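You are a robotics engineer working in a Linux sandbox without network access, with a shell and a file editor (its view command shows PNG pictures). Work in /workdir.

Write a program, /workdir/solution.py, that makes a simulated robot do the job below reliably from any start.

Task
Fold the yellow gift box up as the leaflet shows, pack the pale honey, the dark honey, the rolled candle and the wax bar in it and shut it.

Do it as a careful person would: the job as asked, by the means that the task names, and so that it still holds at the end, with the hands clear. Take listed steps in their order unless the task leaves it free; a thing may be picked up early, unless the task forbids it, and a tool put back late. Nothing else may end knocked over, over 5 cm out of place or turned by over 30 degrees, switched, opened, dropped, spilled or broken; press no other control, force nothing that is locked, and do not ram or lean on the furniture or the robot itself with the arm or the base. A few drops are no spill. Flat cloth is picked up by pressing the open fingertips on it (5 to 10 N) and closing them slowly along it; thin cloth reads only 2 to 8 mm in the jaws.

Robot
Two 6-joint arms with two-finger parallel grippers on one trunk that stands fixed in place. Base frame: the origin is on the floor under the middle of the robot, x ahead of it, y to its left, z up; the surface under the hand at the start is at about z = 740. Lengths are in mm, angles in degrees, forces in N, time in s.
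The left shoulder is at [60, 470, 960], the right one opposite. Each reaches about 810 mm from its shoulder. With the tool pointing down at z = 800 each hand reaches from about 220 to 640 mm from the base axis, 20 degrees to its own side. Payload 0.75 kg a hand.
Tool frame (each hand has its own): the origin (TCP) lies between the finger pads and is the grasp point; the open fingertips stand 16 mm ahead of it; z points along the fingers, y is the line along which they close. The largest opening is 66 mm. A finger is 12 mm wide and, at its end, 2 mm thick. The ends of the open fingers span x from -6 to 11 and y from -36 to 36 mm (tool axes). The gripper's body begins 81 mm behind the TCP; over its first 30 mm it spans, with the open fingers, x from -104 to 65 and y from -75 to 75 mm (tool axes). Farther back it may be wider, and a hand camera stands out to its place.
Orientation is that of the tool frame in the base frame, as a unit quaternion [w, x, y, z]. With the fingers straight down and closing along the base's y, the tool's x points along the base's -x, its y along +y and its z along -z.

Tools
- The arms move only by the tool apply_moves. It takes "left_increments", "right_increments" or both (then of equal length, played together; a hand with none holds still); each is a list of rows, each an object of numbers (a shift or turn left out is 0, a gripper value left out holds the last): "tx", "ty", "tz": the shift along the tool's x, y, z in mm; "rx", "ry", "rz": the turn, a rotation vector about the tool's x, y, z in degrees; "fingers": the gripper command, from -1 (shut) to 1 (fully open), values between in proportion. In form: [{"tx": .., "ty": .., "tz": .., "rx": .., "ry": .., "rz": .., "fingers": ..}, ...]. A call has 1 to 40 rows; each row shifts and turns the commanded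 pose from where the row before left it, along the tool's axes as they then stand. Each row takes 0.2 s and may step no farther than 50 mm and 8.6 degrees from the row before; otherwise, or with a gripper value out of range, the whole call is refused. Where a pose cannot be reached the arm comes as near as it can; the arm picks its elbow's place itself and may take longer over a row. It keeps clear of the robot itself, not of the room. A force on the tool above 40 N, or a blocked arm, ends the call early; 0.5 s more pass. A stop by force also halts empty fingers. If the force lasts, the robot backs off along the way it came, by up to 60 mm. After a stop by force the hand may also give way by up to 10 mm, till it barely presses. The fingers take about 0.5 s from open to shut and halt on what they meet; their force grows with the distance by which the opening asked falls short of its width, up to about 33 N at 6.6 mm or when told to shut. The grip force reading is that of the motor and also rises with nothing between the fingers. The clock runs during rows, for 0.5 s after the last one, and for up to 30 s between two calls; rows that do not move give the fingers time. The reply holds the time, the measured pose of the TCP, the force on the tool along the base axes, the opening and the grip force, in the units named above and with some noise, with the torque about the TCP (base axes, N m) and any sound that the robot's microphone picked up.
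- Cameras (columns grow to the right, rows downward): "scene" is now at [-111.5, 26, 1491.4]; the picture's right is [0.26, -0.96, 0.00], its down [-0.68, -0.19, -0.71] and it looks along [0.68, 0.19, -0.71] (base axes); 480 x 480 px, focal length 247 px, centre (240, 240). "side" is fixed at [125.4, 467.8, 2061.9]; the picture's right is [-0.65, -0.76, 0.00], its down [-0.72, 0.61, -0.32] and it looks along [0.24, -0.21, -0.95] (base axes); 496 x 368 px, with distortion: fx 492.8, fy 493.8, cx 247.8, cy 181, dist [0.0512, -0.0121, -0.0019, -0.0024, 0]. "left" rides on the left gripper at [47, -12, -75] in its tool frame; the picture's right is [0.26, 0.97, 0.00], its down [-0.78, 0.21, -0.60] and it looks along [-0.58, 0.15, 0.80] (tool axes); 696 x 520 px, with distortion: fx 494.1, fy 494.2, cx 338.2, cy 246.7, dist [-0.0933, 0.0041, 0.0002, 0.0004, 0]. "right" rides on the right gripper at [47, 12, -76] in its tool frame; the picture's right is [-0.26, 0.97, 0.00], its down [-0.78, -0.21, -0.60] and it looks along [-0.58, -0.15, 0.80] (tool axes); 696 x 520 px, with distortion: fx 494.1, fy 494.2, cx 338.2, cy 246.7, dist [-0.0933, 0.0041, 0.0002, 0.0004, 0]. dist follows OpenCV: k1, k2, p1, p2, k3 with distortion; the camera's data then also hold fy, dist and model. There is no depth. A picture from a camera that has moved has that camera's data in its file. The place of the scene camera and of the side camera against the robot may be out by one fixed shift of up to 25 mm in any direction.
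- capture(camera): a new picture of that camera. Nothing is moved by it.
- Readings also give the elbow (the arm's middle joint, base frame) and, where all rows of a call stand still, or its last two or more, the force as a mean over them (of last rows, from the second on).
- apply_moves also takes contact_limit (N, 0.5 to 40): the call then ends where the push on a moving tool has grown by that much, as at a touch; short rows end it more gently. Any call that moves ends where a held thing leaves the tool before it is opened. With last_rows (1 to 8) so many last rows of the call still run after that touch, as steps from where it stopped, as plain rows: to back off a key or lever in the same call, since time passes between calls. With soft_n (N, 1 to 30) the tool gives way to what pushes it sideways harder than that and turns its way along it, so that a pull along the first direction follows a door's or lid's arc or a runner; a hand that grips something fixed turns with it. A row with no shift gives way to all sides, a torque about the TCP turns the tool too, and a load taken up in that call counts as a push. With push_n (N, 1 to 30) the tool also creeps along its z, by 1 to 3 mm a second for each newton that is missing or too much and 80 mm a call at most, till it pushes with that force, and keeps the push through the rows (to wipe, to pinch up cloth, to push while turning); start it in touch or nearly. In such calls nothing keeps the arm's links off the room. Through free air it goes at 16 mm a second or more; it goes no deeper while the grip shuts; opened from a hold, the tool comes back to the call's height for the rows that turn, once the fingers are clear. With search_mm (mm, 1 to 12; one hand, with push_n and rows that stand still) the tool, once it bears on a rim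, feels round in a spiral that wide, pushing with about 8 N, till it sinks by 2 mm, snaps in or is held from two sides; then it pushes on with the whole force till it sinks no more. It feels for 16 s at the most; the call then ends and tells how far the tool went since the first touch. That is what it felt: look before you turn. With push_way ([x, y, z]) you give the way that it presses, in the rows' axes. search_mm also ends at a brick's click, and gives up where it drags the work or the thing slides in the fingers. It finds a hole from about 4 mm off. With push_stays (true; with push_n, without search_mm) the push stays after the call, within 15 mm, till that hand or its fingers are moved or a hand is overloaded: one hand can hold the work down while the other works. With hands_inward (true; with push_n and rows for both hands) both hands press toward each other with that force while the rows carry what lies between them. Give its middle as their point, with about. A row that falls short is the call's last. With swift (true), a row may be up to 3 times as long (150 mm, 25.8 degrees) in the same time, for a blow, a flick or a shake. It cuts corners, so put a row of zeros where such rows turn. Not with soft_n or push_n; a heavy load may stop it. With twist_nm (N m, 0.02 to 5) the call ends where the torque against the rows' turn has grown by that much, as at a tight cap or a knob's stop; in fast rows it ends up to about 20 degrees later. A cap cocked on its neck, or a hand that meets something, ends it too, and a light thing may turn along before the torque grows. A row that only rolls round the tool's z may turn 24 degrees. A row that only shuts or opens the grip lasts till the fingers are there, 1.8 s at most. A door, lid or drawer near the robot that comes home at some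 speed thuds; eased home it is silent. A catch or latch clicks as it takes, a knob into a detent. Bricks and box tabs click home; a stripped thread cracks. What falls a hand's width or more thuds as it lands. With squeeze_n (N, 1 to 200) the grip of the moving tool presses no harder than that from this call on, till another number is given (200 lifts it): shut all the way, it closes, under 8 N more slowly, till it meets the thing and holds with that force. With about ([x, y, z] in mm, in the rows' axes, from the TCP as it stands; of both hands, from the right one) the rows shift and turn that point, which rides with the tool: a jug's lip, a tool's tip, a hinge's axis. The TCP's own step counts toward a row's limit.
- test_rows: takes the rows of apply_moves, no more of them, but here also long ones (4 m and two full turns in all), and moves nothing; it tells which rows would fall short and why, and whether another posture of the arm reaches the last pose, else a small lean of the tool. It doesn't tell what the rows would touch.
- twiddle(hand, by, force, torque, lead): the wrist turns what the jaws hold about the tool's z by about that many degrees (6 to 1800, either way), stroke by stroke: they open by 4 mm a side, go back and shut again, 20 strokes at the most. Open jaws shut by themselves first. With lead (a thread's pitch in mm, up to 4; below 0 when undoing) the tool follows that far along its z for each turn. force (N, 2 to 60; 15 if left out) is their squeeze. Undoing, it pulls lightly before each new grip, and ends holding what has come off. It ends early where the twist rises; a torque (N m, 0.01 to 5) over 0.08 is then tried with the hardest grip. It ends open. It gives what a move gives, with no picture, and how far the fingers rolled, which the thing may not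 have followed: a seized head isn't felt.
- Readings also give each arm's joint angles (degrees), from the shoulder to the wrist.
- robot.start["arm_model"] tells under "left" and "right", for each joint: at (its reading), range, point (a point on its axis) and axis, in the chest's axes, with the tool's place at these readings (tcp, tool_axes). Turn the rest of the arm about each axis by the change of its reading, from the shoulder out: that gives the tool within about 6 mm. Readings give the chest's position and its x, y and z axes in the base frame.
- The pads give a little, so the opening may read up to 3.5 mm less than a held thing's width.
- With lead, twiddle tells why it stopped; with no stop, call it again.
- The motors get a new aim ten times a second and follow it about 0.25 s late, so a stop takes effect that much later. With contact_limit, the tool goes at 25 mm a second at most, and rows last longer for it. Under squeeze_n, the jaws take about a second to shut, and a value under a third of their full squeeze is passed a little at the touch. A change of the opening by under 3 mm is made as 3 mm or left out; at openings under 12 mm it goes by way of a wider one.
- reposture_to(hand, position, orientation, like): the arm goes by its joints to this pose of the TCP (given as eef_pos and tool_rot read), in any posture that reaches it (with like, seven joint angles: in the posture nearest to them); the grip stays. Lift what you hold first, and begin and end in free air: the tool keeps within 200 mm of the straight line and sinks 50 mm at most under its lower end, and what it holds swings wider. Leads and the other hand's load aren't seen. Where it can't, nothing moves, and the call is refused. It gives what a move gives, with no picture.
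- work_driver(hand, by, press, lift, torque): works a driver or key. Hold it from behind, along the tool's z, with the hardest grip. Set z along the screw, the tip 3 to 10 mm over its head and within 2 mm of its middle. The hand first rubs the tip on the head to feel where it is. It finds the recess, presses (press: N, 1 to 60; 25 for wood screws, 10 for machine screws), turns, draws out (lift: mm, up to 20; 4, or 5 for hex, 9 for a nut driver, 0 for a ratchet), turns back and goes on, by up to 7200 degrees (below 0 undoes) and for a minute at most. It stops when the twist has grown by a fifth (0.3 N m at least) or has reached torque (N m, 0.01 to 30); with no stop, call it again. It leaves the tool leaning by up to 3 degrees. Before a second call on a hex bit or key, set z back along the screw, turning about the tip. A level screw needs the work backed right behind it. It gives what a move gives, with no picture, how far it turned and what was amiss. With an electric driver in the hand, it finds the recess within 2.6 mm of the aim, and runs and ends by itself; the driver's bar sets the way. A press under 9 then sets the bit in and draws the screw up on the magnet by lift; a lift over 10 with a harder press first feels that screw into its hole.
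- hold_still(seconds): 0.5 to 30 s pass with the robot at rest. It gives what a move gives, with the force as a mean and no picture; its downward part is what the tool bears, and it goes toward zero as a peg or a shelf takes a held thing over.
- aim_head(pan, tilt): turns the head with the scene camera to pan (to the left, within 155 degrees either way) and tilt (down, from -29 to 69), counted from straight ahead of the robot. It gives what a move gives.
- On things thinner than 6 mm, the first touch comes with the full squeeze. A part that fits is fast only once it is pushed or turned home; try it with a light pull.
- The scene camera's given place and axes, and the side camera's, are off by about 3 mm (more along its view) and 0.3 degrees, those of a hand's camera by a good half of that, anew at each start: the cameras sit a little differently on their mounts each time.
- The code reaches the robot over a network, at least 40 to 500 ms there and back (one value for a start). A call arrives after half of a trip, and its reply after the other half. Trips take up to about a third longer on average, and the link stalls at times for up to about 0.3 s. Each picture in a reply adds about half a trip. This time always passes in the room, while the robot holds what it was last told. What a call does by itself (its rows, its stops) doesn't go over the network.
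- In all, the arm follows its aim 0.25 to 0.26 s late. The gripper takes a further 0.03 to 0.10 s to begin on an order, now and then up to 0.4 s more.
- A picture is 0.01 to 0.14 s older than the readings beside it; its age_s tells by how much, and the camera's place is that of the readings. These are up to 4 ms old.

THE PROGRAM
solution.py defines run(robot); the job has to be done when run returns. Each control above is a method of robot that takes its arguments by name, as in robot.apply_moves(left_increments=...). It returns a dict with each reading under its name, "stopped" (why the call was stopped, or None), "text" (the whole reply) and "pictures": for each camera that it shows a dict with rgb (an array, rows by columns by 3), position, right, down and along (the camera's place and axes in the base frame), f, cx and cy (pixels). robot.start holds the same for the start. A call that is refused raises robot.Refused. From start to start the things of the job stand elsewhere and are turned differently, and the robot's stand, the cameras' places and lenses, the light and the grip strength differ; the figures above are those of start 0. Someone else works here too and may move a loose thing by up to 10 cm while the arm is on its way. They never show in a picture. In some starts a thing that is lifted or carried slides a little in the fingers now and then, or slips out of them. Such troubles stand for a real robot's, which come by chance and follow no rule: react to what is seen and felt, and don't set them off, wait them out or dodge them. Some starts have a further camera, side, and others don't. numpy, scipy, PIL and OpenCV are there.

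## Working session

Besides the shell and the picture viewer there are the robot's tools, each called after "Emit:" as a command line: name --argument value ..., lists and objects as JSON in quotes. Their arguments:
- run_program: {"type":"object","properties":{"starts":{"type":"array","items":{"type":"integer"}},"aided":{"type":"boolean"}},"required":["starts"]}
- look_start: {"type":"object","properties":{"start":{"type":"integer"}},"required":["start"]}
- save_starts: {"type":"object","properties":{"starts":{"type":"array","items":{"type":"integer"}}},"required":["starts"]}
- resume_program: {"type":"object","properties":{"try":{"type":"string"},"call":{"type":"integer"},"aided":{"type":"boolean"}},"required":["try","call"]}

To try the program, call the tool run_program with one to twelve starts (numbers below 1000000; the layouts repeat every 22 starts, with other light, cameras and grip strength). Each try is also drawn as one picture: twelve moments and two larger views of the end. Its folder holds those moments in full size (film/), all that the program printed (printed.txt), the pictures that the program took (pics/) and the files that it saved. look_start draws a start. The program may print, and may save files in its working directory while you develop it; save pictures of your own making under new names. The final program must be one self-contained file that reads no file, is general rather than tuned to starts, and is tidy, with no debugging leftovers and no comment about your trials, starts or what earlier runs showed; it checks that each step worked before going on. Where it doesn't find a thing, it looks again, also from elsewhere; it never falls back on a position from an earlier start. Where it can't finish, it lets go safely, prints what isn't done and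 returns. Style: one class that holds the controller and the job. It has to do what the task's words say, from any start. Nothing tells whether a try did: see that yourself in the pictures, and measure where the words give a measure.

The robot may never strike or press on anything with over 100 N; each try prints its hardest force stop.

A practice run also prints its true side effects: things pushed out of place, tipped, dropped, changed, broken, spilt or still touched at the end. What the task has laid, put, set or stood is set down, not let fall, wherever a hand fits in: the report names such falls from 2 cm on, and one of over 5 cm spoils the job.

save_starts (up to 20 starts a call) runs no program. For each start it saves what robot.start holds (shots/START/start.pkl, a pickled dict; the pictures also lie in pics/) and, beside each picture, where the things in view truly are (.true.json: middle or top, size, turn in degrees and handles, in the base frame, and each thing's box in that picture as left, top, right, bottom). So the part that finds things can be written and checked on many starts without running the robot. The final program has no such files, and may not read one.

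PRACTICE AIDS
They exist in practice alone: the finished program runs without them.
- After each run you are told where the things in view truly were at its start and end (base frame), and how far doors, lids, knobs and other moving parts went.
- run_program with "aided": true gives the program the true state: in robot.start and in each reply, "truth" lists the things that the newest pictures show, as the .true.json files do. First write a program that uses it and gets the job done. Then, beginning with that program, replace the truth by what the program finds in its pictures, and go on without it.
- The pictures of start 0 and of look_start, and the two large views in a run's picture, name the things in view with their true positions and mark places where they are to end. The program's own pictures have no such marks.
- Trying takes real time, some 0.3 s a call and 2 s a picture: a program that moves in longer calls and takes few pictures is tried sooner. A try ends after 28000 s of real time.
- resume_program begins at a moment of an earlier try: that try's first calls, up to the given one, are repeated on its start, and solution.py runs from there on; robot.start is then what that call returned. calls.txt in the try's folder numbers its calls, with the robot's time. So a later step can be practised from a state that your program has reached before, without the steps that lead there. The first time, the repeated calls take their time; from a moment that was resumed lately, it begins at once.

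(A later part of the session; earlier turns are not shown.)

```bash
cd /workdir && cat src/1_geometry.py; cat keep; cat sm; df -h /workdir | tail -1
```

```text
"""Folds the yellow gift box, packs the honey, the candle and the wax in it and shuts it.

Lengths are in mm, angles in degrees and forces in N. A pose is a 4 x 4 matrix, and a hand's pose is that of
the point between its fingertips. The box frame lies on the table under the middle of the box's base, with x
toward the lid and y to the left; `side` is 1 on the box's left and -1 on its right, `end` is 1 at its back
and -1 at its front.
"""
import re
from contextlib import contextmanager, suppress
from types import SimpleNamespace

import cv2
import numpy as np
from scipy.optimize import linear_sum_assignment
from scipy.spatial import ConvexHull
from scipy.spatial.transform import Rotation

# ---------------------------------------------------------------- rigid motions

X, Y, Z = np.eye(3)
SAME = np.eye(4)


def sin(angle):
    return np.sin(np.radians(angle))


def cos(angle):
    return np.cos(np.radians(angle))


def atan2(y, x):
    return np.degrees(np.arctan2(y, x))


def acos(value):
    return np.degrees(np.arccos(np.clip(value, -1, 1)))


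def wrap(angle):
    return (angle + 180) % 360 - 180


def norm(vectors):
    return np.linalg.norm(vectors, axis=-1)


def unit(vectors):
    return np.asarray(vectors, float) / np.maximum(norm(vectors), 1e-9)[..., None]


def frame(axes, origin):
    pose = np.eye(4)
    pose[:3, :3], pose[:3, 3] = axes, origin
    return pose


def shift(x=0., y=0., z=0.):
    return frame(np.eye(3), (x, y, z))


def turn(axis, angle, pivot=(0, 0, 0)):
    axes = cv2.Rodrigues(unit(axis) * np.radians(angle))[0]
    return frame(axes, pivot - axes @ pivot)


def spin(index, angles):
    """Rotation matrices about one coordinate axis, for any array of angles."""
    axes = np.zeros(np.shape(angles) + (3, 3))
    i, j = (index + 1) % 3, (index + 2) % 3
    axes[..., index, index] = 1
    axes[..., i, i] = axes[..., j, j] = cos(angles)
    axes[..., j, i] = sin(angles)
    axes[..., i, j] = -axes[..., j, i]
    return axes


def invert(pose):
    return frame(pose[:3, :3].T, -pose[:3, :3].T @ pose[:3, 3])


def apply(poses, points):
    points = np.asarray(points, float)
    origins = poses[..., None, :3, 3] if points.ndim > 1 else poses[..., :3, 3]
    return points @ np.swapaxes(poses[..., :3, :3], -1, -2) + origins


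def difference(start, goal):
    """The shift and the rotation vector that lead from one pose to another, in the axes of the first."""
    step = invert(start) @ goal
    return step[:3, 3], Rotation.from_matrix(step[:3, :3]).as_rotvec(degrees=True)


def nudge(offset, rotation):
    return shift(*offset) @ turn(rotation, norm(rotation))


def blend(start, goal, part):
    offset, rotation = difference(start, goal)
    return start @ nudge(offset * part, rotation * part)


def hand_pose(tip, along=-Z, jaws=Y):
    """The fingers point `along` and close along `jaws`."""
    z = unit(along)
    x = unit(np.cross(jaws, z))
    return frame(np.c_[x, np.cross(z, x), z], tip)


def between(keys, count):
    """Rows of numbers that run through the key rows, with `count` steps from each to the next."""
    keys = np.array(keys, float)
    return np.vstack([keys[:1]] + [np.linspace(a, b, count + 1)[1:] for a, b in zip(keys, keys[1:])])


def lattice(*axes):
    return np.stack(np.meshgrid(*axes, indexing="ij"), -1).reshape(-1, len(axes)).astype(float)


TABLE_Z = 740.
FLIP = turn(Z, 180)


def on_table(places):
    """The poses of places (x, y, yaw) on the table."""
    places = np.asarray(places, float)
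    poses = np.zeros(places.shape[:-1] + (4, 4))
    poses[..., :3, :3] = spin(2, places[..., 2])
    poses[..., :2, 3] = places[..., :2]
    poses[..., 2:, 3] = TABLE_Z, 1
    return poses


# ---------------------------------------------------------------- the arms

MOVING_JOINTS = [0, 1, 3, 4, 5, 6]
UPPER_ARM, FOREARM, HAND = np.array([59.55, 0, 300]), 300., 199.8
TIP = shift(4, 0, 16)
RESTING = np.array([0., 0, 90, 0, 90, 0])
# The joints' give: degrees of sag for each N m of weight, degrees lost to friction (at rest and for each N m),
# and N m for each degree under a push.
SAG = np.array([0, .166, .134, .6, .4, 0])
FRICTION = np.array([.21, .63, .46, .2, .29, .31])
LOAD_FRICTION = np.array([0, .083, 0, .107, .18, 0])
STIFFNESS = np.array([2.5, 4.2, 7, .8, 2.5, .5])
# How far the readings may be off: six joint zeros, the shoulder's place, the camera's place and its turn.
ERROR_SPREAD = np.r_[[3.] * 6, 8, 8, 3, [2.] * 3, [.2] * 3]
# Corners of the fingers, their rail, the motor mount, the camera and the wrist.
HAND_CORNERS = np.vstack([lattice((-6, 6), (-36, 36), (0,)), lattice((-9, 9), (-44, 44), (-28,)),
                          lattice((-29, 21), (-75, 75), (-97, -127)), lattice((-108,), (-28, 28), (-97, -135)),
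                          lattice((61,), (-35, 0, 35), (-78, -125)), lattice((-39, 31), (-40, 40), (-240,))])


def chain(arm, q):
    """The TCP's pose at these joint angles, a point on each joint's axis, and the axes."""
    waist = spin(2, arm.sign * q[0])
    upper = waist @ spin(1, q[1])
    fore = upper @ spin(1, q[2])
    rolled = fore @ spin(2, arm.sign * q[3])
    tool = rolled @ spin(1, q[4]) @ spin(2, arm.sign * q[5])
    elbow = arm.shoulder + upper @ UPPER_ARM
    wrist = elbow + fore[:, 2] * FOREARM
    points = [arm.shoulder, arm.shoulder, elbow, elbow + fore[:, 2] * 200, wrist, wrist + tool[:, 2] * 105]
    axes = [arm.sign * Z, waist[:, 1], waist[:, 1], arm.sign * fore[:, 2], rolled[:, 1], arm.sign * tool[:, 2]]
    return frame(tool, wrist + tool[:, 2] * HAND), np.array(points), np.array(axes)


def joints_for(arm, tcp, bend):
    """Joint angles for any array of TCP poses, with the wrist bent forward (1) or back (-1)."""
    wrist = tcp[..., :3, 3] - tcp[..., :3, 2] * HAND - arm.shoulder
    span, upper, offset = norm(wrist), norm(UPPER_ARM), atan2(UPPER_ARM[0], UPPER_ARM[2])
    waist = atan2(wrist[..., 1], wrist[..., 0])
    shoulder = (atan2(norm(wrist[..., :2]), wrist[..., 2]) - offset
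                - acos((upper ** 2 + span ** 2 - FOREARM ** 2) / (2 * upper * span)))
    elbow = 180 + offset - acos((upper ** 2 + FOREARM ** 2 - span ** 2) / (2 * upper * FOREARM))
    rest = spin(1, -shoulder - elbow) @ spin(2, -waist) @ tcp[..., :3, :3]
    roll, pitch = atan2(bend * rest[..., 1, 2], bend * rest[..., 0, 2]), bend * acos(rest[..., 2, 2])
    rest = spin(1, -pitch) @ spin(2, -roll) @ rest
    twist = atan2(rest[..., 1, 0], rest[..., 0, 0])
    return np.stack([arm.sign * waist, shoulder, elbow, arm.sign * roll, pitch, arm.sign * twist], -1)


def nearest_joints(arm, tcp, like):
    options = [like + wrap(joints_for(arm, tcp, bend) - like) for bend in (1, -1)]
    return min(options, key=lambda q: np.abs(q - like).sum())


def tip_at(arm, q):
    """Where the fingertips truly are when the motors read q."""
    return shift(*arm.errors[6:9]) @ chain(arm, q + arm.errors[:6])[0] @ TIP


def posture_for(arm, pose, like):
    """What the motors have to read for the fingertips to be at the pose."""
    tcp = shift(*-arm.errors[6:9]) @ pose @ invert(TIP)
    return nearest_joints(arm, tcp, like + arm.errors[:6]) - arm.errors[:6]


def leeway(arm, paths, bend):
    """How many degrees the joints keep from their ends and from stretched postures along each path."""
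    q = joints_for(arm, shift(*-arm.errors[6:9]) @ paths @ invert(TIP), bend)
    q = np.unwrap(q, period=360, axis=-2) - arm.errors[:6]
    spare = np.concatenate([q - arm.limits[:, 0], arm.limits[:, 1] - q, abs(q[..., 4:5]) - 4, q[..., 2:3] - 20], -1)
    return spare.min((-1, -2)), q[..., 0, :]


def weight_torques(arm, q):
    tcp, points, axes = chain(arm, q)
    middles = points[1:5] + (points[2:] - points[1:5]) * np.array([[.7], [.55], [.5], [.5]])
    middles = np.vstack([middles, apply(tcp, [-12, 0, -110])])
    weights = np.outer([.8, .32, .41, .12, .7], -9.81e-3 * Z)
    return np.array([0] + [axes[j] @ np.cross(middles[j - 1:] - points[j], weights[j - 1:]).sum(0) for j in range(1, 6)])


# ---------------------------------------------------------------- the box

CARD = 2.8


def blank_panels():
    """Each panel of the flat blank: its parent, a point on its crease, the crease's direction and its outline."""
    def mirrored(*half):
        return list(half) + [(x, -y) for x, y in half[::-1]]

    panels = {
        "base": (None, (0, 0), Z, mirrored((-56.5, 93.3), (56.5, 93.3))),
        "front": ("base", (-56.5, 0), Y, mirrored((-56.5, 90), (-119.3, 90))),
        "back": ("base", (56.5, 0), -Y, mirrored((56.5, 90), (119.5, 90))),
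        "lid": ("back", (119.5, 0), -Y, mirrored((119.5, 82), (229.2, 82))),
        "tuck": ("lid", (229.2, 0), -Y,
                 mirrored((229.2, 78.2), (265, 78.2), (273.1, 76.7), (280.4, 72.2), (285.3, 65.6), (287.6, 55.2)))}
    ear = np.array([(59.8, 90), (117.3, 90), (115.8, 117.2), (102.3, 142.7), (64.3, 142.7), (60, 138.5)])
    wing = [(122.8, 82), (123.9, 91), (127.7, 100), (134.3, 109.6), (143.8, 118.9), (157.5, 129.3), (169.2, 136.4),
            (204.3, 136.4), (223.6, 82)]
    flaps = [("front ear", "front", ear * (-1, 1)), ("back ear", "back", ear), ("wing", "lid", wing),
             ("outer", "base", [(-58.2, 93.3), (58.2, 93.3), (58.2, 156.3), (-58.2, 156.3)]),
             ("top", "outer", [(-54, 156.3), (54, 156.3), (54, 163.2), (-54, 163.2)]),
             ("inner", "top", [(-53.9, 163.2), (53.9, 163.2), (51, 224.4), (-51, 224.4)])]
    for side in (1, -1):
        for name, parent, outline in flaps:
            outline = np.array(outline) * (1, side)
            panels[name, side] = (parent if parent in panels else (parent, side), outline[0], side * X, outline)
    for name, (parent, pivot, axis, outline) in panels.items():
        outline = np.array(outline, float)
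        outline = outline[::int(np.sign(cv2.contourArea(outline.astype(np.float32), True)))]
        outward = unit((np.roll(outline, -1, 0) - outline) @ [[0, -1], [1, 0]])
        panels[name] = SimpleNamespace(parent=parent, pivot=np.r_[pivot, CARD / 2], axis=axis, outward=outward,
                                       corners=np.c_[outline, np.full(len(outline), CARD / 2)],
                                       reach=(outline * outward).sum(1))
        panels[name].moved_by = [name] + (panels[parent].moved_by if parent else [])
    return panels


PANELS = blank_panels()
CREASES = list(PANELS)[1:]
STATE = ["x", "y", "yaw"] + CREASES
MOVED_BY = np.array([[key not in PANELS or key in panel.moved_by for key in STATE] for panel in PANELS.values()])


def edge_samples():
    """Rows of panel number, x, y, outward x, outward y, and whether the card is cut (1) or slotted (2) there."""
    rows = []
    for number, (name, panel) in enumerate(PANELS.items()):
        for start, stop, outward in zip(panel.corners[:, :2], np.roll(panel.corners[:, :2], -1, 0), panel.outward):
            count = max(1, int(norm(stop - start) / 5))
            for point in start + np.outer((np.arange(count) + .5) / count, stop - start):
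                creased = any((other.outward @ (point + .3 * outward) < other.reach).all() for other in PANELS.values())
                notch = name == "front" and abs(point[1]) < 13 and not creased
                tab = abs(point[1]) > 224 and 17 < abs(point[0]) < 43
                if not notch and not tab:
                    rows.append([number, *point, *outward, not creased])
    for end, side, x, wall in lattice((1, -1), (1, -1), (21, 25, 30, 35, 39), (1, -1)):
        rows.append([0, end * x, side * (87 - 2.3 * wall), 0, side * wall, 2])
    return np.array(rows, float)


EDGES = edge_samples()
EDGE_PANEL = EDGES[:, 0].astype(int)


def folded(name, angles):
    """Takes points of the flat blank to where they are in the box frame when the creases stand at these angles."""
    panel = PANELS[name]
    return SAME if name == "base" else folded(panel.parent, angles) @ turn(panel.axis, angles.get(name, 0), panel.pivot)


def panel_poses(state):
    poses = {"base": on_table([state["x"], state["y"], state["yaw"]])}
    for name in CREASES:
        panel = PANELS[name]
        poses[name] = poses[panel.parent] @ turn(panel.axis, state[name], panel.pivot)
    return np.array(list(poses.values()))


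def box_corners(angles):
    return np.vstack([apply(folded(name, angles), panel.corners) for name, panel in PANELS.items()])


for d in /workdir/runs/$1_*; do t=/workdir/data/$(basename $d); mkdir -p $t; cp -n $d/*.pkl $d/out.txt $t/; done
#!/bin/bash
# summary of runs: ./sm NNN [pattern]
for d in /workdir/runs/$1_*; do echo "== $(basename $d): $(grep '^#' $d/out.txt | tail -1)"; grep -E "${2:-FAIL|HALT}" $d/out.txt | sed 's/  */ /g' | cut -c1-${3:-150}; done
/dev/vda        252G   26G   57G  31% /
```

```bash
cd /workdir && cat src/[0-9]*.py > solution.py && python3 -c "import runpy; runpy.run_path('solution.py')" && cp -r src src_118 && wc solution.py
```

```text
 1861 11671 94117 solution.py
```

Emit:
run_program --starts '[100,101,102,103,104,105,106,107,108,109]' --aided false

```text
start 100: the program ran to its end; ended at 1302 s after 600 calls; force stops 0; side effects: none; picture: runs/118_start100/film.png
truly, at the start (base frame, mm): yellow gift box middle [378.0, 288.0, 741.0], turned -119.0 degrees; pale honey middle [481.0, -50.0, 767.0], turned -45.0 degrees; yellow gift box inside top [381.0, 286.0, 743.0], turned -119.0 degrees; dark honey middle [538.0, -107.0, 767.0], turned -45.0 degrees; rolled candle middle [410.0, -120.0, 765.0], turned -45.0 degrees; wax bar middle [466.0, -177.0, 758.0], turned 45.0 degrees; yellow gift box right wall top middle [300.0, 149.0, 741.0], turned to 0.0 degrees (shut 90.0, open 0.0); yellow gift box right outer wall middle [317.0, 179.0, 741.0], turned to -0.0 degrees (shut 90.0, open 0.0); yellow gift box right inner wall middle [283.0, 119.0, 741.0], turned to 0.0 degrees (shut 90.0, open 0.0); yellow gift box right back ear middle [398.0, 146.0, 741.0], turned to 0.0 degrees (shut 90.0,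 open 0.0); yellow gift box right front ear middle [246.0, 230.0, 741.0], turned to -0.0 degrees (shut 90.0, open 0.0); honey gift fittings board middle [474.0, -113.0, 744.0], turned -45.0 degrees; yellow gift box back wall middle [455.0, 246.0, 741.0], turned to -0.0 degrees (shut 90.0, open 0.0); yellow gift box right lid wing middle [479.0, 112.0, 741.0], turned to 0.0 degrees (shut 90.0, open 0.0); yellow gift box front wall middle [301.0, 331.0, 741.0], turned to 0.0 degrees (shut 90.0, open 0.0); yellow gift box lid middle [530.0, 204.0, 741.0], turned to -0.0 degrees (shut 90.0, open 0.0)
truly, at the end (base frame, mm): yellow gift box middle [462.0, 267.0, 741.0], turned -63.0 degrees; pale honey middle [506.0, 245.0, 762.0], turned 30.0 degrees; yellow gift box inside top [466.0, 269.0, 743.0], turned -63.0 degrees; dark honey middle [477.0, 286.0, 762.0], turned 43.0 degrees; rolled candle middle [454.0, 245.0, 760.0], turned 32.0 degrees; wax bar middle [441.0, 308.0, 753.0], turned -152.0 degrees; yellow gift box left wall top middle [421.0, 347.0, 804.0], turned to 92.9 degrees (shut 90.0, open 0.0); yellow gift box lid middle [462.0, 267.0, 804.0], turned to 89.7 degrees (shut 90.0, open 0.0); yellow gift box left lid wing middle [425.0, 340.0, 780.0], turned to 91.7 degrees (shut 90.0, open 0.0); yellow gift box left front ear middle [393.0, 333.0, 772.0], turned to 89.5 degrees (shut 90.0, open 0.0); yellow gift box left outer wall middle [419.0, 350.0, 773.0], turned to 89.6 degrees (shut 90.0, open 0.0); yellow gift box left inner wall middle [423.0, 344.0, 773.0], turned to 86.5 degrees (shut 90.0, open 0.0); yellow gift box tuck flap middle [414.0, 242.0, 775.0], turned to 89.9 degrees (shut 90.0, open 0.0); yellow gift box front wall middle [411.0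, 241.0, 773.0], turned to 89.2 degrees (shut 90.0, open 0.0); yellow gift box left back ear middle [449.0, 361.0, 771.0], turned to 89.5 degrees (shut 90.0, open 0.0); yellow gift box right wall top middle [503.0, 187.0, 804.0], turned to 93.8 degrees (shut 90.0, open 0.0)
truly, parts that move: yellow gift box right wall top turns from 90 (shut) to 0 (open) degrees: 0 at the start, 0 to 99.6 on the way, 93.8 at the end; yellow gift box right outer wall turns from 90 (shut) to 0 (open) degrees: -0 at the start, -0.8 to 90.4 on the way, 89.6 at the end; yellow gift box right inner wall turns from 90 (shut) to 0 (open) degrees: 0 at the start, -0.2 to 109.7 on the way, 85.6 at the end; yellow gift box right back ear turns from 90 (shut) to 0 (open) degrees: 0 at the start, -13.8 to 143 on the way, 89.5 at the end; yellow gift box right front ear turns from 90 (shut) to 0 (open) degrees: -0 at the start, -12.4 to 154.5 on the way, 89.5 at the end; yellow gift box back wall turns from 90 (shut) to 0 (open) degrees: -0 at the start, -0 to 148.6 on the way, 91.2 at the end; yellow gift box right lid wing turns from 90 (shut) to 0 (open) degrees: 0 at the start, 0 to 157.7 on the way, 90.1 at the end; yellow gift box front wall turns from 90 (shut) to 0 (open) degrees: 0 at the start, 0 to 147.9 on the way, 89.2 at the end

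start 101: the program ran to its end; ended at 1091 s after 512 calls; force stops 0; side effects: none; picture: runs/118_start101/film.png
truly, at the start (base frame, mm): yellow gift box middle [350.0, 410.0, 741.0], turned -90.0 degrees; pale honey middle [466.0, -78.0, 767.0], turned 154.0 degrees; yellow gift box inside top [354.0, 410.0, 743.0], turned -90.0 degrees; dark honey middle [395.0, -43.0, 767.0], turned 154.0 degrees; rolled candle middle [511.0, 12.0, 765.0], turned 154.0 degrees; wax bar middle [439.0, 47.0, 758.0], turned -116.0 degrees; yellow gift box back wall middle [438.0, 410.0, 741.0], turned to -0.0 degrees (shut 90.0, open 0.0); honey gift fittings board middle [453.0, -16.0, 744.0], turned 154.0 degrees; yellow gift box left outer wall middle [351.0, 535.0, 741.0], turned to -0.0 degrees (shut 90.0, open 0.0); yellow gift box left back ear middle [437.0, 525.0, 741.0], turned to 0.0 degrees (shut 90.0, open 0.0); yellow gift box front wall middle [262.0, 410.0, 741.0], turned to 0.0 degrees (shut 90.0, open 0.0); yellow gift box left wall top middle [351.0, 570.0, 741.0], turned to 0.0 degrees (shut 90.0, open 0.0); yellow gift box left front ear middle [264.0, 525.0, 741.0], turned to -0.0 degrees (shut 90.0, open 0.0); yellow gift box left inner wall middle [351.0, 604.0, 741.0], turned to 0.0 degrees (shut 90.0, open 0.0); yellow gift box lid middle [525.0, 409.0, 741.0], turned to -0.0 degrees (shut 90.0, open 0.0); yellow gift box right outer wall middle [350.0, 285.0, 741.0], turned to -0.0 degrees (shut 90.0, open 0.0)
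truly, at the end (base frame, mm): yellow gift box middle [453.0, 254.0, 741.0], turned -64.0 degrees; pale honey middle [491.0, 218.0, 762.0], turned -135.0 degrees; yellow gift box inside top [457.0, 256.0, 743.0], turned -64.0 degrees; wax bar middle [430.0, 295.0, 753.0], turned 28.0 degrees; yellow gift box left wall top middle [414.0, 335.0, 805.0], turned to 84.6 degrees (shut 90.0, open 0.0); yellow gift box lid middle [453.0, 254.0, 803.0], turned to 90.6 degrees (shut 90.0, open 0.0); yellow gift box left lid wing middle [418.0, 328.0, 780.0], turned to 90.6 degrees (shut 90.0, open 0.0); yellow gift box left front ear middle [385.0, 321.0, 772.0], turned to 89.5 degrees (shut 90.0, open 0.0); yellow gift box left inner wall middle [415.0, 331.0, 774.0], turned to 94.7 degrees (shut 90.0, open 0.0); yellow gift box left outer wall middle [412.0, 338.0, 773.0], turned to 89.6 degrees (shut 90.0, open 0.0); yellow gift box tuck flap middle [405.0, 230.0, 773.0], turned to 89.1 degrees (shut 90.0, open 0.0); yellow gift box front wall middle [402.0, 229.0, 773.0], turned to 89.3 degrees (shut 90.0, open 0.0); yellow gift box left back ear middle [441.0, 348.0, 771.0], turned to 89.5 degrees (shut 90.0, open 0.0); yellow gift box right wall top middle [493.0, 173.0, 804.0], turned to 91.0 degrees (shut 90.0, open 0.0); yellow gift box back wall middle [503.0, 278.0, 773.0], turned to 91.1 degrees (shut 90.0, open 0.0); yellow gift box right lid wing middle [490.0, 181.0, 780.0], turned to 90.5 degrees (shut 90.0, open 0.0)
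truly, parts that move: yellow gift box back wall turns from 90 (shut) to 0 (open) degrees: -0 at the start, -0 to 146.7 on the way, 91.1 at the end; yellow gift box left outer wall turns from 90 (shut) to 0 (open) degrees: -0 at the start, -0 to 90.4 on the way, 89.6 at the end; yellow gift box left back ear turns from 90 (shut) to 0 (open) degrees: 0 at the start, -24.1 to 133.5 on the way, 89.5 at the end; yellow gift box front wall turns from 90 (shut) to 0 (open) degrees: 0 at the start, -0.1 to 147.1 on the way, 89.3 at the end; yellow gift box left wall top turns from 90 (shut) to 0 (open) degrees: 0 at the start, -0.1 to 98.3 on the way, 84.6 at the end; yellow gift box left front ear turns from 90 (shut) to 0 (open) degrees: -0 at the start, -23.7 to 155.5 on the way, 89.5 at the end; yellow gift box left inner wall turns from 90 (shut) to 0 (open) degrees: 0 at the start, -0.1 to 103.6 on the way, 94.7 at the end; yellow gift box lid turns from 90 (shut) to 0 (open) degrees: -0 at the start, -9.4 to 90.6 on the way, 90.6 at the end

start 102: the program ran to its end; ended at 1231 s after 521 calls; force stops 0; side effects: none; picture: runs/118_start102/film.png
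truly, at the start (base frame, mm): yellow gift box middle [303.0, 407.0, 741.0], turned -73.0 degrees; pale honey middle [386.0, -12.0, 767.0], turned 152.0 degrees; yellow gift box inside top [307.0, 408.0, 743.0], turned -73.0 degrees; dark honey middle [315.0, 25.0, 767.0], turned 152.0 degrees; rolled candle middle [433.0, 76.0, 765.0], turned 152.0 degrees; wax bar middle [362.0, 113.0, 758.0], turned -118.0 degrees; honey gift fittings board middle [374.0, 50.0, 744.0], turned 152.0 degrees; yellow gift box left back ear middle [352.0, 543.0, 741.0], turned to 0.0 degrees (shut 90.0, open 0.0); yellow gift box left outer wall middle [266.0, 527.0, 741.0], turned to -0.0 degrees (shut 90.0, open 0.0); yellow gift box back wall middle [387.0, 433.0, 741.0], turned to -0.0 degrees (shut 90.0, open 0.0); yellow gift box left wall top middle [256.0, 560.0, 741.0], turned to 0.0 degrees (shut 90.0, open 0.0); yellow gift box left front ear middle [186.0, 492.0, 741.0], turned to -0.0 degrees (shut 90.0, open 0.0); yellow gift box left inner wall middle [246.0, 593.0, 741.0], turned to 0.0 degrees (shut 90.0, open 0.0); yellow gift box front wall middle [219.0, 382.0, 741.0], turned to 0.0 degrees (shut 90.0, open 0.0); yellow gift box left lid wing middle [439.0, 559.0, 741.0], turned to 0.0 degrees (shut 90.0, open 0.0); yellow gift box lid middle [470.0, 459.0, 741.0], turned to -0.0 degrees (shut 90.0, open 0.0)
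truly, at the end (base frame, mm): yellow gift box middle [456.0, 290.0, 741.0], turned -62.0 degrees; yellow gift box inside top [460.0, 292.0, 743.0], turned -62.0 degrees; dark honey middle [471.0, 312.0, 762.0], turned -66.0 degrees; rolled candle middle [451.0, 272.0, 760.0], turned -98.0 degrees; wax bar middle [432.0, 330.0, 753.0], turned 29.0 degrees; yellow gift box left wall top middle [414.0, 370.0, 805.0], turned to 83.6 degrees (shut 90.0, open 0.0); yellow gift box lid middle [456.0, 291.0, 803.0], turned to 90.4 degrees (shut 90.0, open 0.0); yellow gift box left front ear middle [386.0, 356.0, 772.0], turned to 89.5 degrees (shut 90.0, open 0.0); yellow gift box left lid wing middle [419.0, 363.0, 780.0], turned to 91.7 degrees (shut 90.0, open 0.0); yellow gift box left inner wall middle [416.0, 367.0, 774.0], turned to 95.7 degrees (shut 90.0, open 0.0); yellow gift box left outer wall middle [413.0, 373.0, 773.0], turned to 89.6 degrees (shut 90.0, open 0.0); yellow gift box tuck flap middle [408.0, 265.0, 773.0], turned to 89.2 degrees (shut 90.0, open 0.0); yellow gift box front wall middle [406.0, 264.0, 773.0], turned to 89.2 degrees (shut 90.0, open 0.0); yellow gift box left back ear middle [442.0, 385.0, 771.0], turned to 89.5 degrees (shut 90.0, open 0.0); yellow gift box right wall top middle [498.0, 211.0, 804.0], turned to 93.1 degrees (shut 90.0, open 0.0); yellow gift box back wall middle [506.0, 316.0, 773.0], turned to 91.1 degrees (shut 90.0, open 0.0)
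truly, parts that move: yellow gift box left back ear turns from 90 (shut) to 0 (open) degrees: 0 at the start, -27.8 to 150.8 on the way, 89.5 at the end; yellow gift box left outer wall turns from 90 (shut) to 0 (open) degrees: -0 at the start, -0 to 90.4 on the way, 89.6 at the end; yellow gift box back wall turns from 90 (shut) to 0 (open) degrees: -0 at the start, -0 to 148.5 on the way, 91.1 at the end; yellow gift box left wall top turns from 90 (shut) to 0 (open) degrees: 0 at the start, 0 to 99.3 on the way, 83.6 at the end; yellow gift box left front ear turns from 90 (shut) to 0 (open) degrees: -0 at the start, -25.5 to 151.3 on the way, 89.5 at the end; yellow gift box left inner wall turns from 90 (shut) to 0 (open) degrees: 0 at the start, 0 to 107.3 on the way, 95.7 at the end; yellow gift box front wall turns from 90 (shut) to 0 (open) degrees: 0 at the start, 0 to 147.9 on the way, 89.2 at the end; yellow gift box left lid wing turns from 90 (shut) to 0 (open) degrees: 0 at the start, -0.3 to 159.7 on the way, 91.7 at the end

start 103: the program ran to its end; ended at 1247 s after 553 calls; force stops 0; side effects: none; picture: runs/118_start103/film.png
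truly, at the start (base frame, mm): yellow gift box middle [251.0, 295.0, 741.0], turned -94.0 degrees; pale honey middle [392.0, -135.0, 767.0], turned 67.0 degrees; yellow gift box inside top [255.0, 295.0, 743.0], turned -94.0 degrees; dark honey middle [423.0, -61.0, 767.0], turned 67.0 degrees; rolled candle middle [484.0, -173.0, 765.0], turned 67.0 degrees; wax bar middle [515.0, -100.0, 758.0], turned 157.0 degrees; yellow gift box right back ear middle [330.0, 175.0, 741.0], turned to 0.0 degrees (shut 90.0, open 0.0); yellow gift box right outer wall middle [243.0, 170.0, 741.0], turned to -0.0 degrees (shut 90.0, open 0.0); yellow gift box right wall top middle [240.0, 136.0, 741.0], turned to 0.0 degrees (shut 90.0, open 0.0); yellow gift box right inner wall middle [238.0, 101.0, 741.0], turned to 0.0 degrees (shut 90.0, open 0.0); yellow gift box right lid wing middle [418.0, 179.0, 741.0], turned to 0.0 degrees (shut 90.0, open 0.0); yellow gift box back wall middle [339.0, 289.0, 741.0], turned to -0.0 degrees (shut 90.0, open 0.0); honey gift fittings board middle [453.0, -117.0, 744.0], turned 67.0 degrees; yellow gift box lid middle [425.0, 284.0, 741.0], turned to -0.0 degrees (shut 90.0, open 0.0); yellow gift box front wall middle [163.0, 301.0, 741.0], turned to 0.0 degrees (shut 90.0, open 0.0); yellow gift box tuck flap middle [507.0, 278.0, 741.0], turned to -0.0 degrees (shut 90.0, open 0.0)
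truly, at the end (base frame, mm): yellow gift box middle [435.0, 270.0, 741.0], turned -53.0 degrees; pale honey middle [480.0, 251.0, 762.0], turned 166.0 degrees; yellow gift box inside top [439.0, 272.0, 743.0], turned -53.0 degrees; dark honey middle [448.0, 292.0, 762.0], turned 163.0 degrees; rolled candle middle [435.0, 251.0, 760.0], turned 162.0 degrees; wax bar middle [408.0, 307.0, 753.0], turned -142.0 degrees; yellow gift box left wall top middle [381.0, 342.0, 804.0], turned to 93.5 degrees (shut 90.0, open 0.0); yellow gift box lid middle [436.0, 270.0, 803.0], turned to 90.4 degrees (shut 90.0, open 0.0); yellow gift box left lid wing middle [387.0, 335.0, 780.0], turned to 91.2 degrees (shut 90.0, open 0.0); yellow gift box left front ear middle [356.0, 323.0, 772.0], turned to 89.5 degrees (shut 90.0, open 0.0); yellow gift box left outer wall middle [379.0, 345.0, 773.0], turned to 89.6 degrees (shut 90.0, open 0.0); yellow gift box left inner wall middle [383.0, 339.0, 773.0], turned to 85.8 degrees (shut 90.0, open 0.0); yellow gift box left back ear middle [406.0, 360.0, 771.0], turned to 89.7 degrees (shut 90.0, open 0.0); yellow gift box tuck flap middle [392.0, 237.0, 773.0], turned to 89.2 degrees (shut 90.0, open 0.0); yellow gift box front wall middle [390.0, 236.0, 773.0], turned to 89.2 degrees (shut 90.0, open 0.0); yellow gift box back wall middle [480.0, 303.0, 773.0], turned to 91.2 degrees (shut 90.0, open 0.0)
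truly, parts that move: yellow gift box right back ear turns from 90 (shut) to 0 (open) degrees: 0 at the start, -10.9 to 168.2 on the way, 89.5 at the end; yellow gift box right outer wall turns from 90 (shut) to 0 (open) degrees: -0 at the start, -0 to 90.4 on the way, 89.6 at the end; yellow gift box right wall top turns from 90 (shut) to 0 (open) degrees: 0 at the start, 0 to 99.2 on the way, 93 at the end; yellow gift box right inner wall turns from 90 (shut) to 0 (open) degrees: 0 at the start, 0 to 108 on the way, 86.4 at the end; yellow gift box right lid wing turns from 90 (shut) to 0 (open) degrees: 0 at the start, 0 to 159.3 on the way, 91.1 at the end; yellow gift box back wall turns from 90 (shut) to 0 (open) degrees: -0 at the start, -0 to 146.8 on the way, 91.2 at the end; yellow gift box lid turns from 90 (shut) to 0 (open) degrees: -0 at the start, -9 to 90.4 on the way, 90.4 at the end; yellow gift box front wall turns from 90 (shut) to 0 (open) degrees: 0 at the start, -0.4 to 146.2 on the way, 89.2 at the end

start 104: the program ran to its end; ended at 1070 s after 440 calls; force stops 0; side effects: pale honey was let fall 3 cm into its place; picture: runs/118_start104/film.png
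truly, at the start (base frame, mm): yellow gift box middle [364.0, 250.0, 741.0], turned -49.0 degrees; pale honey middle [561.0, -34.0, 767.0], turned -94.0 degrees; yellow gift box inside top [367.0, 253.0, 743.0], turned -49.0 degrees; dark honey middle [555.0, -114.0, 767.0], turned -94.0 degrees; rolled candle middle [461.0, -26.0, 765.0], turned -94.0 degrees; wax bar middle [455.0, -106.0, 758.0], turned -4.0 degrees; yellow gift box front wall middle [297.0, 193.0, 741.0], turned to 0.0 degrees (shut 90.0, open 0.0); yellow gift box right front ear middle [373.0, 107.0, 741.0], turned to -0.0 degrees (shut 90.0, open 0.0); yellow gift box right outer wall middle [445.0, 156.0, 741.0], turned to -0.0 degrees (shut 90.0, open 0.0); yellow gift box right wall top middle [468.0, 129.0, 741.0], turned to 0.0 degrees (shut 90.0, open 0.0); yellow gift box left front ear middle [223.0, 281.0, 741.0], turned to -0.0 degrees (shut 90.0, open 0.0); yellow gift box right inner wall middle [490.0, 103.0, 741.0], turned to 0.0 degrees (shut 90.0, open 0.0); yellow gift box back wall middle [430.0, 308.0, 741.0], turned to -0.0 degrees (shut 90.0, open 0.0); yellow gift box left outer wall middle [282.0, 345.0, 741.0], turned to -0.0 degrees (shut 90.0, open 0.0); yellow gift box right back ear middle [504.0, 220.0, 741.0], turned to 0.0 degrees (shut 90.0, open 0.0); yellow gift box left wall top middle [259.0, 371.0, 741.0], turned to 0.0 degrees (shut 90.0, open 0.0)
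truly, at the end (base frame, mm): yellow gift box middle [474.0, 297.0, 741.0], turned -78.0 degrees; pale honey middle [372.0, 45.0, 760.0], turned 31.0 degrees; yellow gift box inside top [478.0, 298.0, 743.0], turned -78.0 degrees; dark honey middle [338.0, 1.0, 759.0], turned -116.0 degrees; rolled candle middle [464.0, -28.0, 765.0], turned -92.0 degrees; wax bar middle [455.0, -106.0, 758.0], turned -4.0 degrees; yellow gift box left lid wing middle [508.0, 412.0, 860.0], turned to -0.2 degrees (shut 90.0, open 0.0); yellow gift box tuck flap middle [531.0, 310.0, 942.0], turned to -0.0 degrees (shut 90.0, open 0.0); yellow gift box left wall top middle [455.0, 385.0, 804.0], turned to 93.0 degrees (shut 90.0, open 0.0); yellow gift box left front ear middle [424.0, 379.0, 772.0], turned to 89.5 degrees (shut 90.0, open 0.0); yellow gift box left outer wall middle [454.0, 389.0, 773.0], turned to 89.6 degrees (shut 90.0, open 0.0); yellow gift box left inner wall middle [456.0, 382.0, 773.0], turned to 86.4 degrees (shut 90.0, open 0.0); yellow gift box lid middle [530.0, 309.0, 859.0], turned to -0.2 degrees (shut 90.0, open 0.0); yellow gift box left back ear middle [486.0, 392.0, 772.0], turned to 89.5 degrees (shut 90.0, open 0.0); yellow gift box front wall middle [418.0, 285.0, 773.0], turned to 89.4 degrees (shut 90.0, open 0.0); yellow gift box back wall middle [529.0, 309.0, 773.0], turned to 89.4 degrees (shut 90.0, open 0.0)
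truly, parts that move: yellow gift box front wall turns from 90 (shut) to 0 (open) degrees: 0 at the start, -0.6 to 148.2 on the way, 89.4 at the end; yellow gift box right front ear turns from 90 (shut) to 0 (open) degrees: -0 at the start, -12.8 to 154.7 on the way, 89.5 at the end; yellow gift box right outer wall turns from 90 (shut) to 0 (open) degrees: -0 at the start, -0 to 90.4 on the way, 89.6 at the end; yellow gift box right wall top turns from 90 (shut) to 0 (open) degrees: 0 at the start, -0.3 to 99.7 on the way, 93.7 at the end; yellow gift box left front ear turns from 90 (shut) to 0 (open) degrees: -0 at the start, -26.1 to 153.1 on the way, 89.5 at the end; yellow gift box right inner wall turns from 90 (shut) to 0 (open) degrees: 0 at the start, -0.4 to 103.7 on the way, 85.6 at the end; yellow gift box back wall turns from 90 (shut) to 0 (open) degrees: -0 at the start, -0 to 148.9 on the way, 89.4 at the end; yellow gift box left outer wall turns from 90 (shut) to 0 (open) degrees: -0 at the start, -0 to 90.4 on the way, 89.6 at the end
Stopped, because the left hand can't get at the pale honey. Not done: packing, the lid's wings, shutting the lid.

start 105: the program ran to its end; ended at 1445 s after 593 calls; force stops 0; side effects: none; picture: runs/118_start105/film.png
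truly, at the start (base frame, mm): yellow gift box middle [380.0, 300.0, 741.0], turned -84.0 degrees; pale honey middle [529.0, 19.0, 767.0], turned -34.0 degrees; yellow gift box inside top [384.0, 300.0, 743.0], turned -84.0 degrees; dark honey middle [596.0, -26.0, 767.0], turned -34.0 degrees; rolled candle middle [474.0, -65.0, 765.0], turned -34.0 degrees; wax bar middle [540.0, -109.0, 758.0], turned 56.0 degrees; yellow gift box back wall middle [468.0, 309.0, 741.0], turned to -0.0 degrees (shut 90.0, open 0.0); yellow gift box right back ear middle [478.0, 195.0, 741.0], turned to 0.0 degrees (shut 90.0, open 0.0); yellow gift box right outer wall middle [393.0, 176.0, 741.0], turned to -0.0 degrees (shut 90.0, open 0.0); yellow gift box lid middle [553.0, 318.0, 741.0], turned to -0.0 degrees (shut 90.0, open 0.0); yellow gift box right wall top middle [397.0, 141.0, 741.0], turned to 0.0 degrees (shut 90.0, open 0.0); yellow gift box front wall middle [293.0, 291.0, 741.0], turned to 0.0 degrees (shut 90.0, open 0.0); yellow gift box right lid wing middle [565.0, 214.0, 741.0], turned to 0.0 degrees (shut 90.0, open 0.0); yellow gift box left back ear middle [454.0, 423.0, 741.0], turned to 0.0 degrees (shut 90.0, open 0.0); yellow gift box right front ear middle [306.0, 176.0, 741.0], turned to -0.0 degrees (shut 90.0, open 0.0); yellow gift box left outer wall middle [367.0, 424.0, 741.0], turned to -0.0 degrees (shut 90.0, open 0.0)
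truly, at the end (base frame, mm): yellow gift box middle [444.0, 268.0, 741.0], turned -59.0 degrees; pale honey middle [486.0, 247.0, 762.0], turned 38.0 degrees; dark honey middle [458.0, 289.0, 762.0], turned 66.0 degrees; rolled candle middle [440.0, 247.0, 760.0], turned 14.0 degrees; wax bar middle [418.0, 308.0, 753.0], turned -148.0 degrees; yellow gift box left wall top middle [398.0, 346.0, 804.0], turned to 92.9 degrees (shut 90.0, open 0.0); yellow gift box lid middle [444.0, 269.0, 803.0], turned to 90.2 degrees (shut 90.0, open 0.0); yellow gift box left lid wing middle [403.0, 338.0, 780.0], turned to 91.9 degrees (shut 90.0, open 0.0); yellow gift box left front ear middle [370.0, 329.0, 772.0], turned to 89.5 degrees (shut 90.0, open 0.0); yellow gift box left outer wall middle [396.0, 349.0, 773.0], turned to 89.6 degrees (shut 90.0, open 0.0); yellow gift box left inner wall middle [400.0, 343.0, 773.0], turned to 86.4 degrees (shut 90.0, open 0.0); yellow gift box tuck flap middle [398.0, 241.0, 774.0], turned to 89.4 degrees (shut 90.0, open 0.0); yellow gift box left back ear middle [424.0, 362.0, 771.0], turned to 89.5 degrees (shut 90.0, open 0.0); yellow gift box front wall middle [395.0, 239.0, 773.0], turned to 89.2 degrees (shut 90.0, open 0.0); yellow gift box right wall top middle [491.0, 191.0, 804.0], turned to 93.3 degrees (shut 90.0, open 0.0); yellow gift box back wall middle [492.0, 297.0, 773.0], turned to 91.2 degrees (shut 90.0, open 0.0)
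truly, parts that move: yellow gift box back wall turns from 90 (shut) to 0 (open) degrees: -0 at the start, -0 to 148 on the way, 91.2 at the end; yellow gift box right back ear turns from 90 (shut) to 0 (open) degrees: 0 at the start, -13.1 to 157.3 on the way, 89.5 at the end; yellow gift box right outer wall turns from 90 (shut) to 0 (open) degrees: -0 at the start, -0 to 90.4 on the way, 89.6 at the end; yellow gift box lid turns from 90 (shut) to 0 (open) degrees: -0 at the start, -9.5 to 90.2 on the way, 90.2 at the end; yellow gift box right wall top turns from 90 (shut) to 0 (open) degrees: 0 at the start, -0.3 to 99.8 on the way, 93.3 at the end; yellow gift box front wall turns from 90 (shut) to 0 (open) degrees: 0 at the start, 0 to 148 on the way, 89.2 at the end; yellow gift box right lid wing turns from 90 (shut) to 0 (open) degrees: 0 at the start, 0 to 158.8 on the way, 91.3 at the end; yellow gift box left back ear turns from 90 (shut) to 0 (open) degrees: 0 at the start, -25.4 to 134.3 on the way, 89.5 at the end

start 106: the program ran to its end; ended at 1301 s after 601 calls; force stops 0; side effects: none; picture: runs/118_start106/film.png
truly, at the start (base frame, mm): yellow gift box middle [402.0, 237.0, 741.0], turned -69.0 degrees; pale honey middle [388.0, -67.0, 767.0], turned -39.0 degrees; yellow gift box inside top [406.0, 238.0, 743.0], turned -69.0 degrees; dark honey middle [450.0, -118.0, 767.0], turned -39.0 degrees; rolled candle middle [325.0, -145.0, 765.0], turned -39.0 degrees; wax bar middle [387.0, -195.0, 758.0], turned 51.0 degrees; honey gift fittings board middle [388.0, -131.0, 744.0], turned -39.0 degrees; yellow gift box right front ear middle [363.0, 98.0, 741.0], turned to -0.0 degrees (shut 90.0, open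 0.0); yellow gift box front wall middle [321.0, 205.0, 741.0], turned to 0.0 degrees (shut 90.0, open 0.0); yellow gift box right outer wall middle [448.0, 120.0, 741.0], turned to -0.0 degrees (shut 90.0, open 0.0); yellow gift box right wall top middle [460.0, 88.0, 741.0], turned to 0.0 degrees (shut 90.0, open 0.0); yellow gift box right inner wall middle [473.0, 56.0, 741.0], turned to 0.0 degrees (shut 90.0, open 0.0); yellow gift box left front ear middle [280.0, 313.0, 741.0], turned to -0.0 degrees (shut 90.0, open 0.0); yellow gift box right back ear middle [525.0, 161.0, 741.0], turned to 0.0 degrees (shut 90.0, open 0.0); yellow gift box back wall middle [484.0, 269.0, 741.0], turned to -0.0 degrees (shut 90.0, open 0.0); yellow gift box left outer wall middle [357.0, 353.0, 741.0], turned to -0.0 degrees (shut 90.0, open 0.0)
truly, at the end (base frame, mm): yellow gift box middle [459.0, 254.0, 741.0], turned -62.0 degrees; yellow gift box inside top [463.0, 256.0, 743.0], turned -62.0 degrees; dark honey middle [478.0, 275.0, 762.0], turned 5.0 degrees; rolled candle middle [457.0, 237.0, 760.0], turned 21.0 degrees; wax bar middle [438.0, 296.0, 753.0], turned -151.0 degrees; yellow gift box left wall top middle [416.0, 334.0, 804.0], turned to 92.8 degrees (shut 90.0, open 0.0); yellow gift box lid middle [459.0, 254.0, 804.0], turned to 89.8 degrees (shut 90.0, open 0.0); yellow gift box left lid wing middle [421.0, 326.0, 780.0], turned to 91.3 degrees (shut 90.0, open 0.0); yellow gift box left front ear middle [388.0, 319.0, 772.0], turned to 89.5 degrees (shut 90.0, open 0.0); yellow gift box left outer wall middle [415.0, 337.0, 773.0], turned to 89.6 degrees (shut 90.0, open 0.0); yellow gift box left inner wall middle [418.0, 330.0, 773.0], turned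 to 86.5 degrees (shut 90.0, open 0.0); yellow gift box tuck flap middle [412.0, 229.0, 775.0], turned to 89.8 degrees (shut 90.0, open 0.0); yellow gift box front wall middle [409.0, 227.0, 773.0], turned to 89.2 degrees (shut 90.0, open 0.0); yellow gift box left back ear middle [444.0, 348.0, 771.0], turned to 89.5 degrees (shut 90.0, open 0.0); yellow gift box right wall top middle [502.0, 175.0, 804.0], turned to 93.3 degrees (shut 90.0, open 0.0); yellow gift box back wall middle [508.0, 281.0, 773.0], turned to 91.1 degrees (shut 90.0, open 0.0)
truly, parts that move: yellow gift box right front ear turns from 90 (shut) to 0 (open) degrees: -0 at the start, -12.5 to 150.9 on the way, 89.5 at the end; yellow gift box front wall turns from 90 (shut) to 0 (open) degrees: 0 at the start, -0.2 to 148 on the way, 89.2 at the end; yellow gift box right outer wall turns from 90 (shut) to 0 (open) degrees: -0 at the start, -0 to 90.4 on the way, 89.6 at the end; yellow gift box right wall top turns from 90 (shut) to 0 (open) degrees: 0 at the start, 0 to 99.3 on the way, 93.3 at the end; yellow gift box right inner wall turns from 90 (shut) to 0 (open) degrees: 0 at the start, -0.1 to 98.9 on the way, 86 at the end; yellow gift box left front ear turns from 90 (shut) to 0 (open) degrees: -0 at the start, -25.8 to 146.3 on the way, 89.5 at the end; yellow gift box right back ear turns from 90 (shut) to 0 (open) degrees: 0 at the start, -13.2 to 168.1 on the way, 89.5 at the end; yellow gift box back wall turns from 90 (shut) to 0 (open) degrees: -0 at the start, -0 to 148.4 on the way, 91.1 at the end

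start 107: the program ran to its end; ended at 1244 s after 546 calls; force stops 0; side effects: none; picture: runs/118_start107/film.png
truly, at the start (base frame, mm): yellow gift box middle [265.0, 338.0, 741.0], turned -73.0 degrees; pale honey middle [363.0, -104.0, 767.0], turned 69.0 degrees; yellow gift box inside top [269.0, 339.0, 743.0], turned -73.0 degrees; dark honey middle [392.0, -29.0, 767.0], turned 69.0 degrees; rolled candle middle [457.0, -139.0, 765.0], turned 69.0 degrees; wax bar middle [485.0, -64.0, 758.0], turned 159.0 degrees; honey gift fittings board middle [424.0, -84.0, 744.0], turned 69.0 degrees; yellow gift box right back ear middle [382.0, 253.0, 741.0], turned to 0.0 degrees (shut 90.0, open 0.0); yellow gift box right outer wall middle [302.0, 218.0, 741.0], turned to -0.0 degrees (shut 90.0, open 0.0); yellow gift box right wall top middle [312.0, 185.0, 741.0], turned to 0.0 degrees (shut 90.0, open 0.0); yellow gift box right lid wing middle [463.0, 288.0, 741.0], turned to 0.0 degrees (shut 90.0, open 0.0); yellow gift box back wall middle [350.0, 363.0, 741.0], turned to -0.0 degrees (shut 90.0, open 0.0); yellow gift box right inner wall middle [322.0, 152.0, 741.0], turned to 0.0 degrees (shut 90.0, open 0.0); yellow gift box lid middle [432.0, 389.0, 741.0], turned to -0.0 degrees (shut 90.0, open 0.0); yellow gift box right front ear middle [216.0, 202.0, 741.0], turned to -0.0 degrees (shut 90.0, open 0.0); yellow gift box front wall middle [181.0, 312.0, 741.0], turned to 0.0 degrees (shut 90.0, open 0.0)
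truly, at the end (base frame, mm): yellow gift box middle [432.0, 279.0, 741.0], turned -53.0 degrees; pale honey middle [480.0, 258.0, 762.0], turned 169.0 degrees; yellow gift box inside top [435.0, 282.0, 743.0], turned -53.0 degrees; dark honey middle [451.0, 302.0, 762.0], turned -172.0 degrees; rolled candle middle [438.0, 263.0, 760.0], turned -151.0 degrees; wax bar middle [407.0, 318.0, 753.0], turned -141.0 degrees; yellow gift box left wall top middle [378.0, 351.0, 804.0], turned to 93.7 degrees (shut 90.0, open 0.0); yellow gift box lid middle [432.0, 280.0, 802.0], turned to 91.3 degrees (shut 90.0, open 0.0); yellow gift box left lid wing middle [384.0, 345.0, 779.0], turned to 91.5 degrees (shut 90.0, open 0.0); yellow gift box left front ear middle [352.0, 332.0, 772.0], turned to 89.5 degrees (shut 90.0, open 0.0); yellow gift box left outer wall middle [376.0, 354.0, 773.0], turned to 89.6 degrees (shut 90.0, open 0.0); yellow gift box left inner wall middle [380.0, 348.0, 773.0], turned to 85.7 degrees (shut 90.0, open 0.0); yellow gift box left back ear middle [402.0, 370.0, 771.0], turned to 89.5 degrees (shut 90.0, open 0.0); yellow gift box front wall middle [387.0, 245.0, 773.0], turned to 89.2 degrees (shut 90.0, open 0.0); yellow gift box tuck flap middle [389.0, 247.0, 772.0], turned to 88.3 degrees (shut 90.0, open 0.0); yellow gift box back wall middle [477.0, 313.0, 773.0], turned to 91.1 degrees (shut 90.0, open 0.0)
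truly, parts that move: yellow gift box right back ear turns from 90 (shut) to 0 (open) degrees: 0 at the start, -14 to 164.9 on the way, 89.5 at the end; yellow gift box right outer wall turns from 90 (shut) to 0 (open) degrees: -0 at the start, -0 to 90.4 on the way, 89.6 at the end; yellow gift box right wall top turns from 90 (shut) to 0 (open) degrees: 0 at the start, -0.1 to 99.4 on the way, 93.7 at the end; yellow gift box right lid wing turns from 90 (shut) to 0 (open) degrees: 0 at the start, 0 to 157.6 on the way, 90.3 at the end; yellow gift box back wall turns from 90 (shut) to 0 (open) degrees: -0 at the start, -0 to 148.7 on the way, 91.1 at the end; yellow gift box right inner wall turns from 90 (shut) to 0 (open) degrees: 0 at the start, -0.2 to 99.6 on the way, 85.6 at the end; yellow gift box lid turns from 90 (shut) to 0 (open) degrees: -0 at the start, -9.5 to 91.3 on the way, 91.3 at the end; yellow gift box right front ear turns from 90 (shut) to 0 (open) degrees: -0 at the start, -11.6 to 146 on the way, 89.5 at the end

start 108: the program ran to its end; ended at 1171 s after 545 calls; force stops 0; side effects: none; picture: runs/118_start108/film.png
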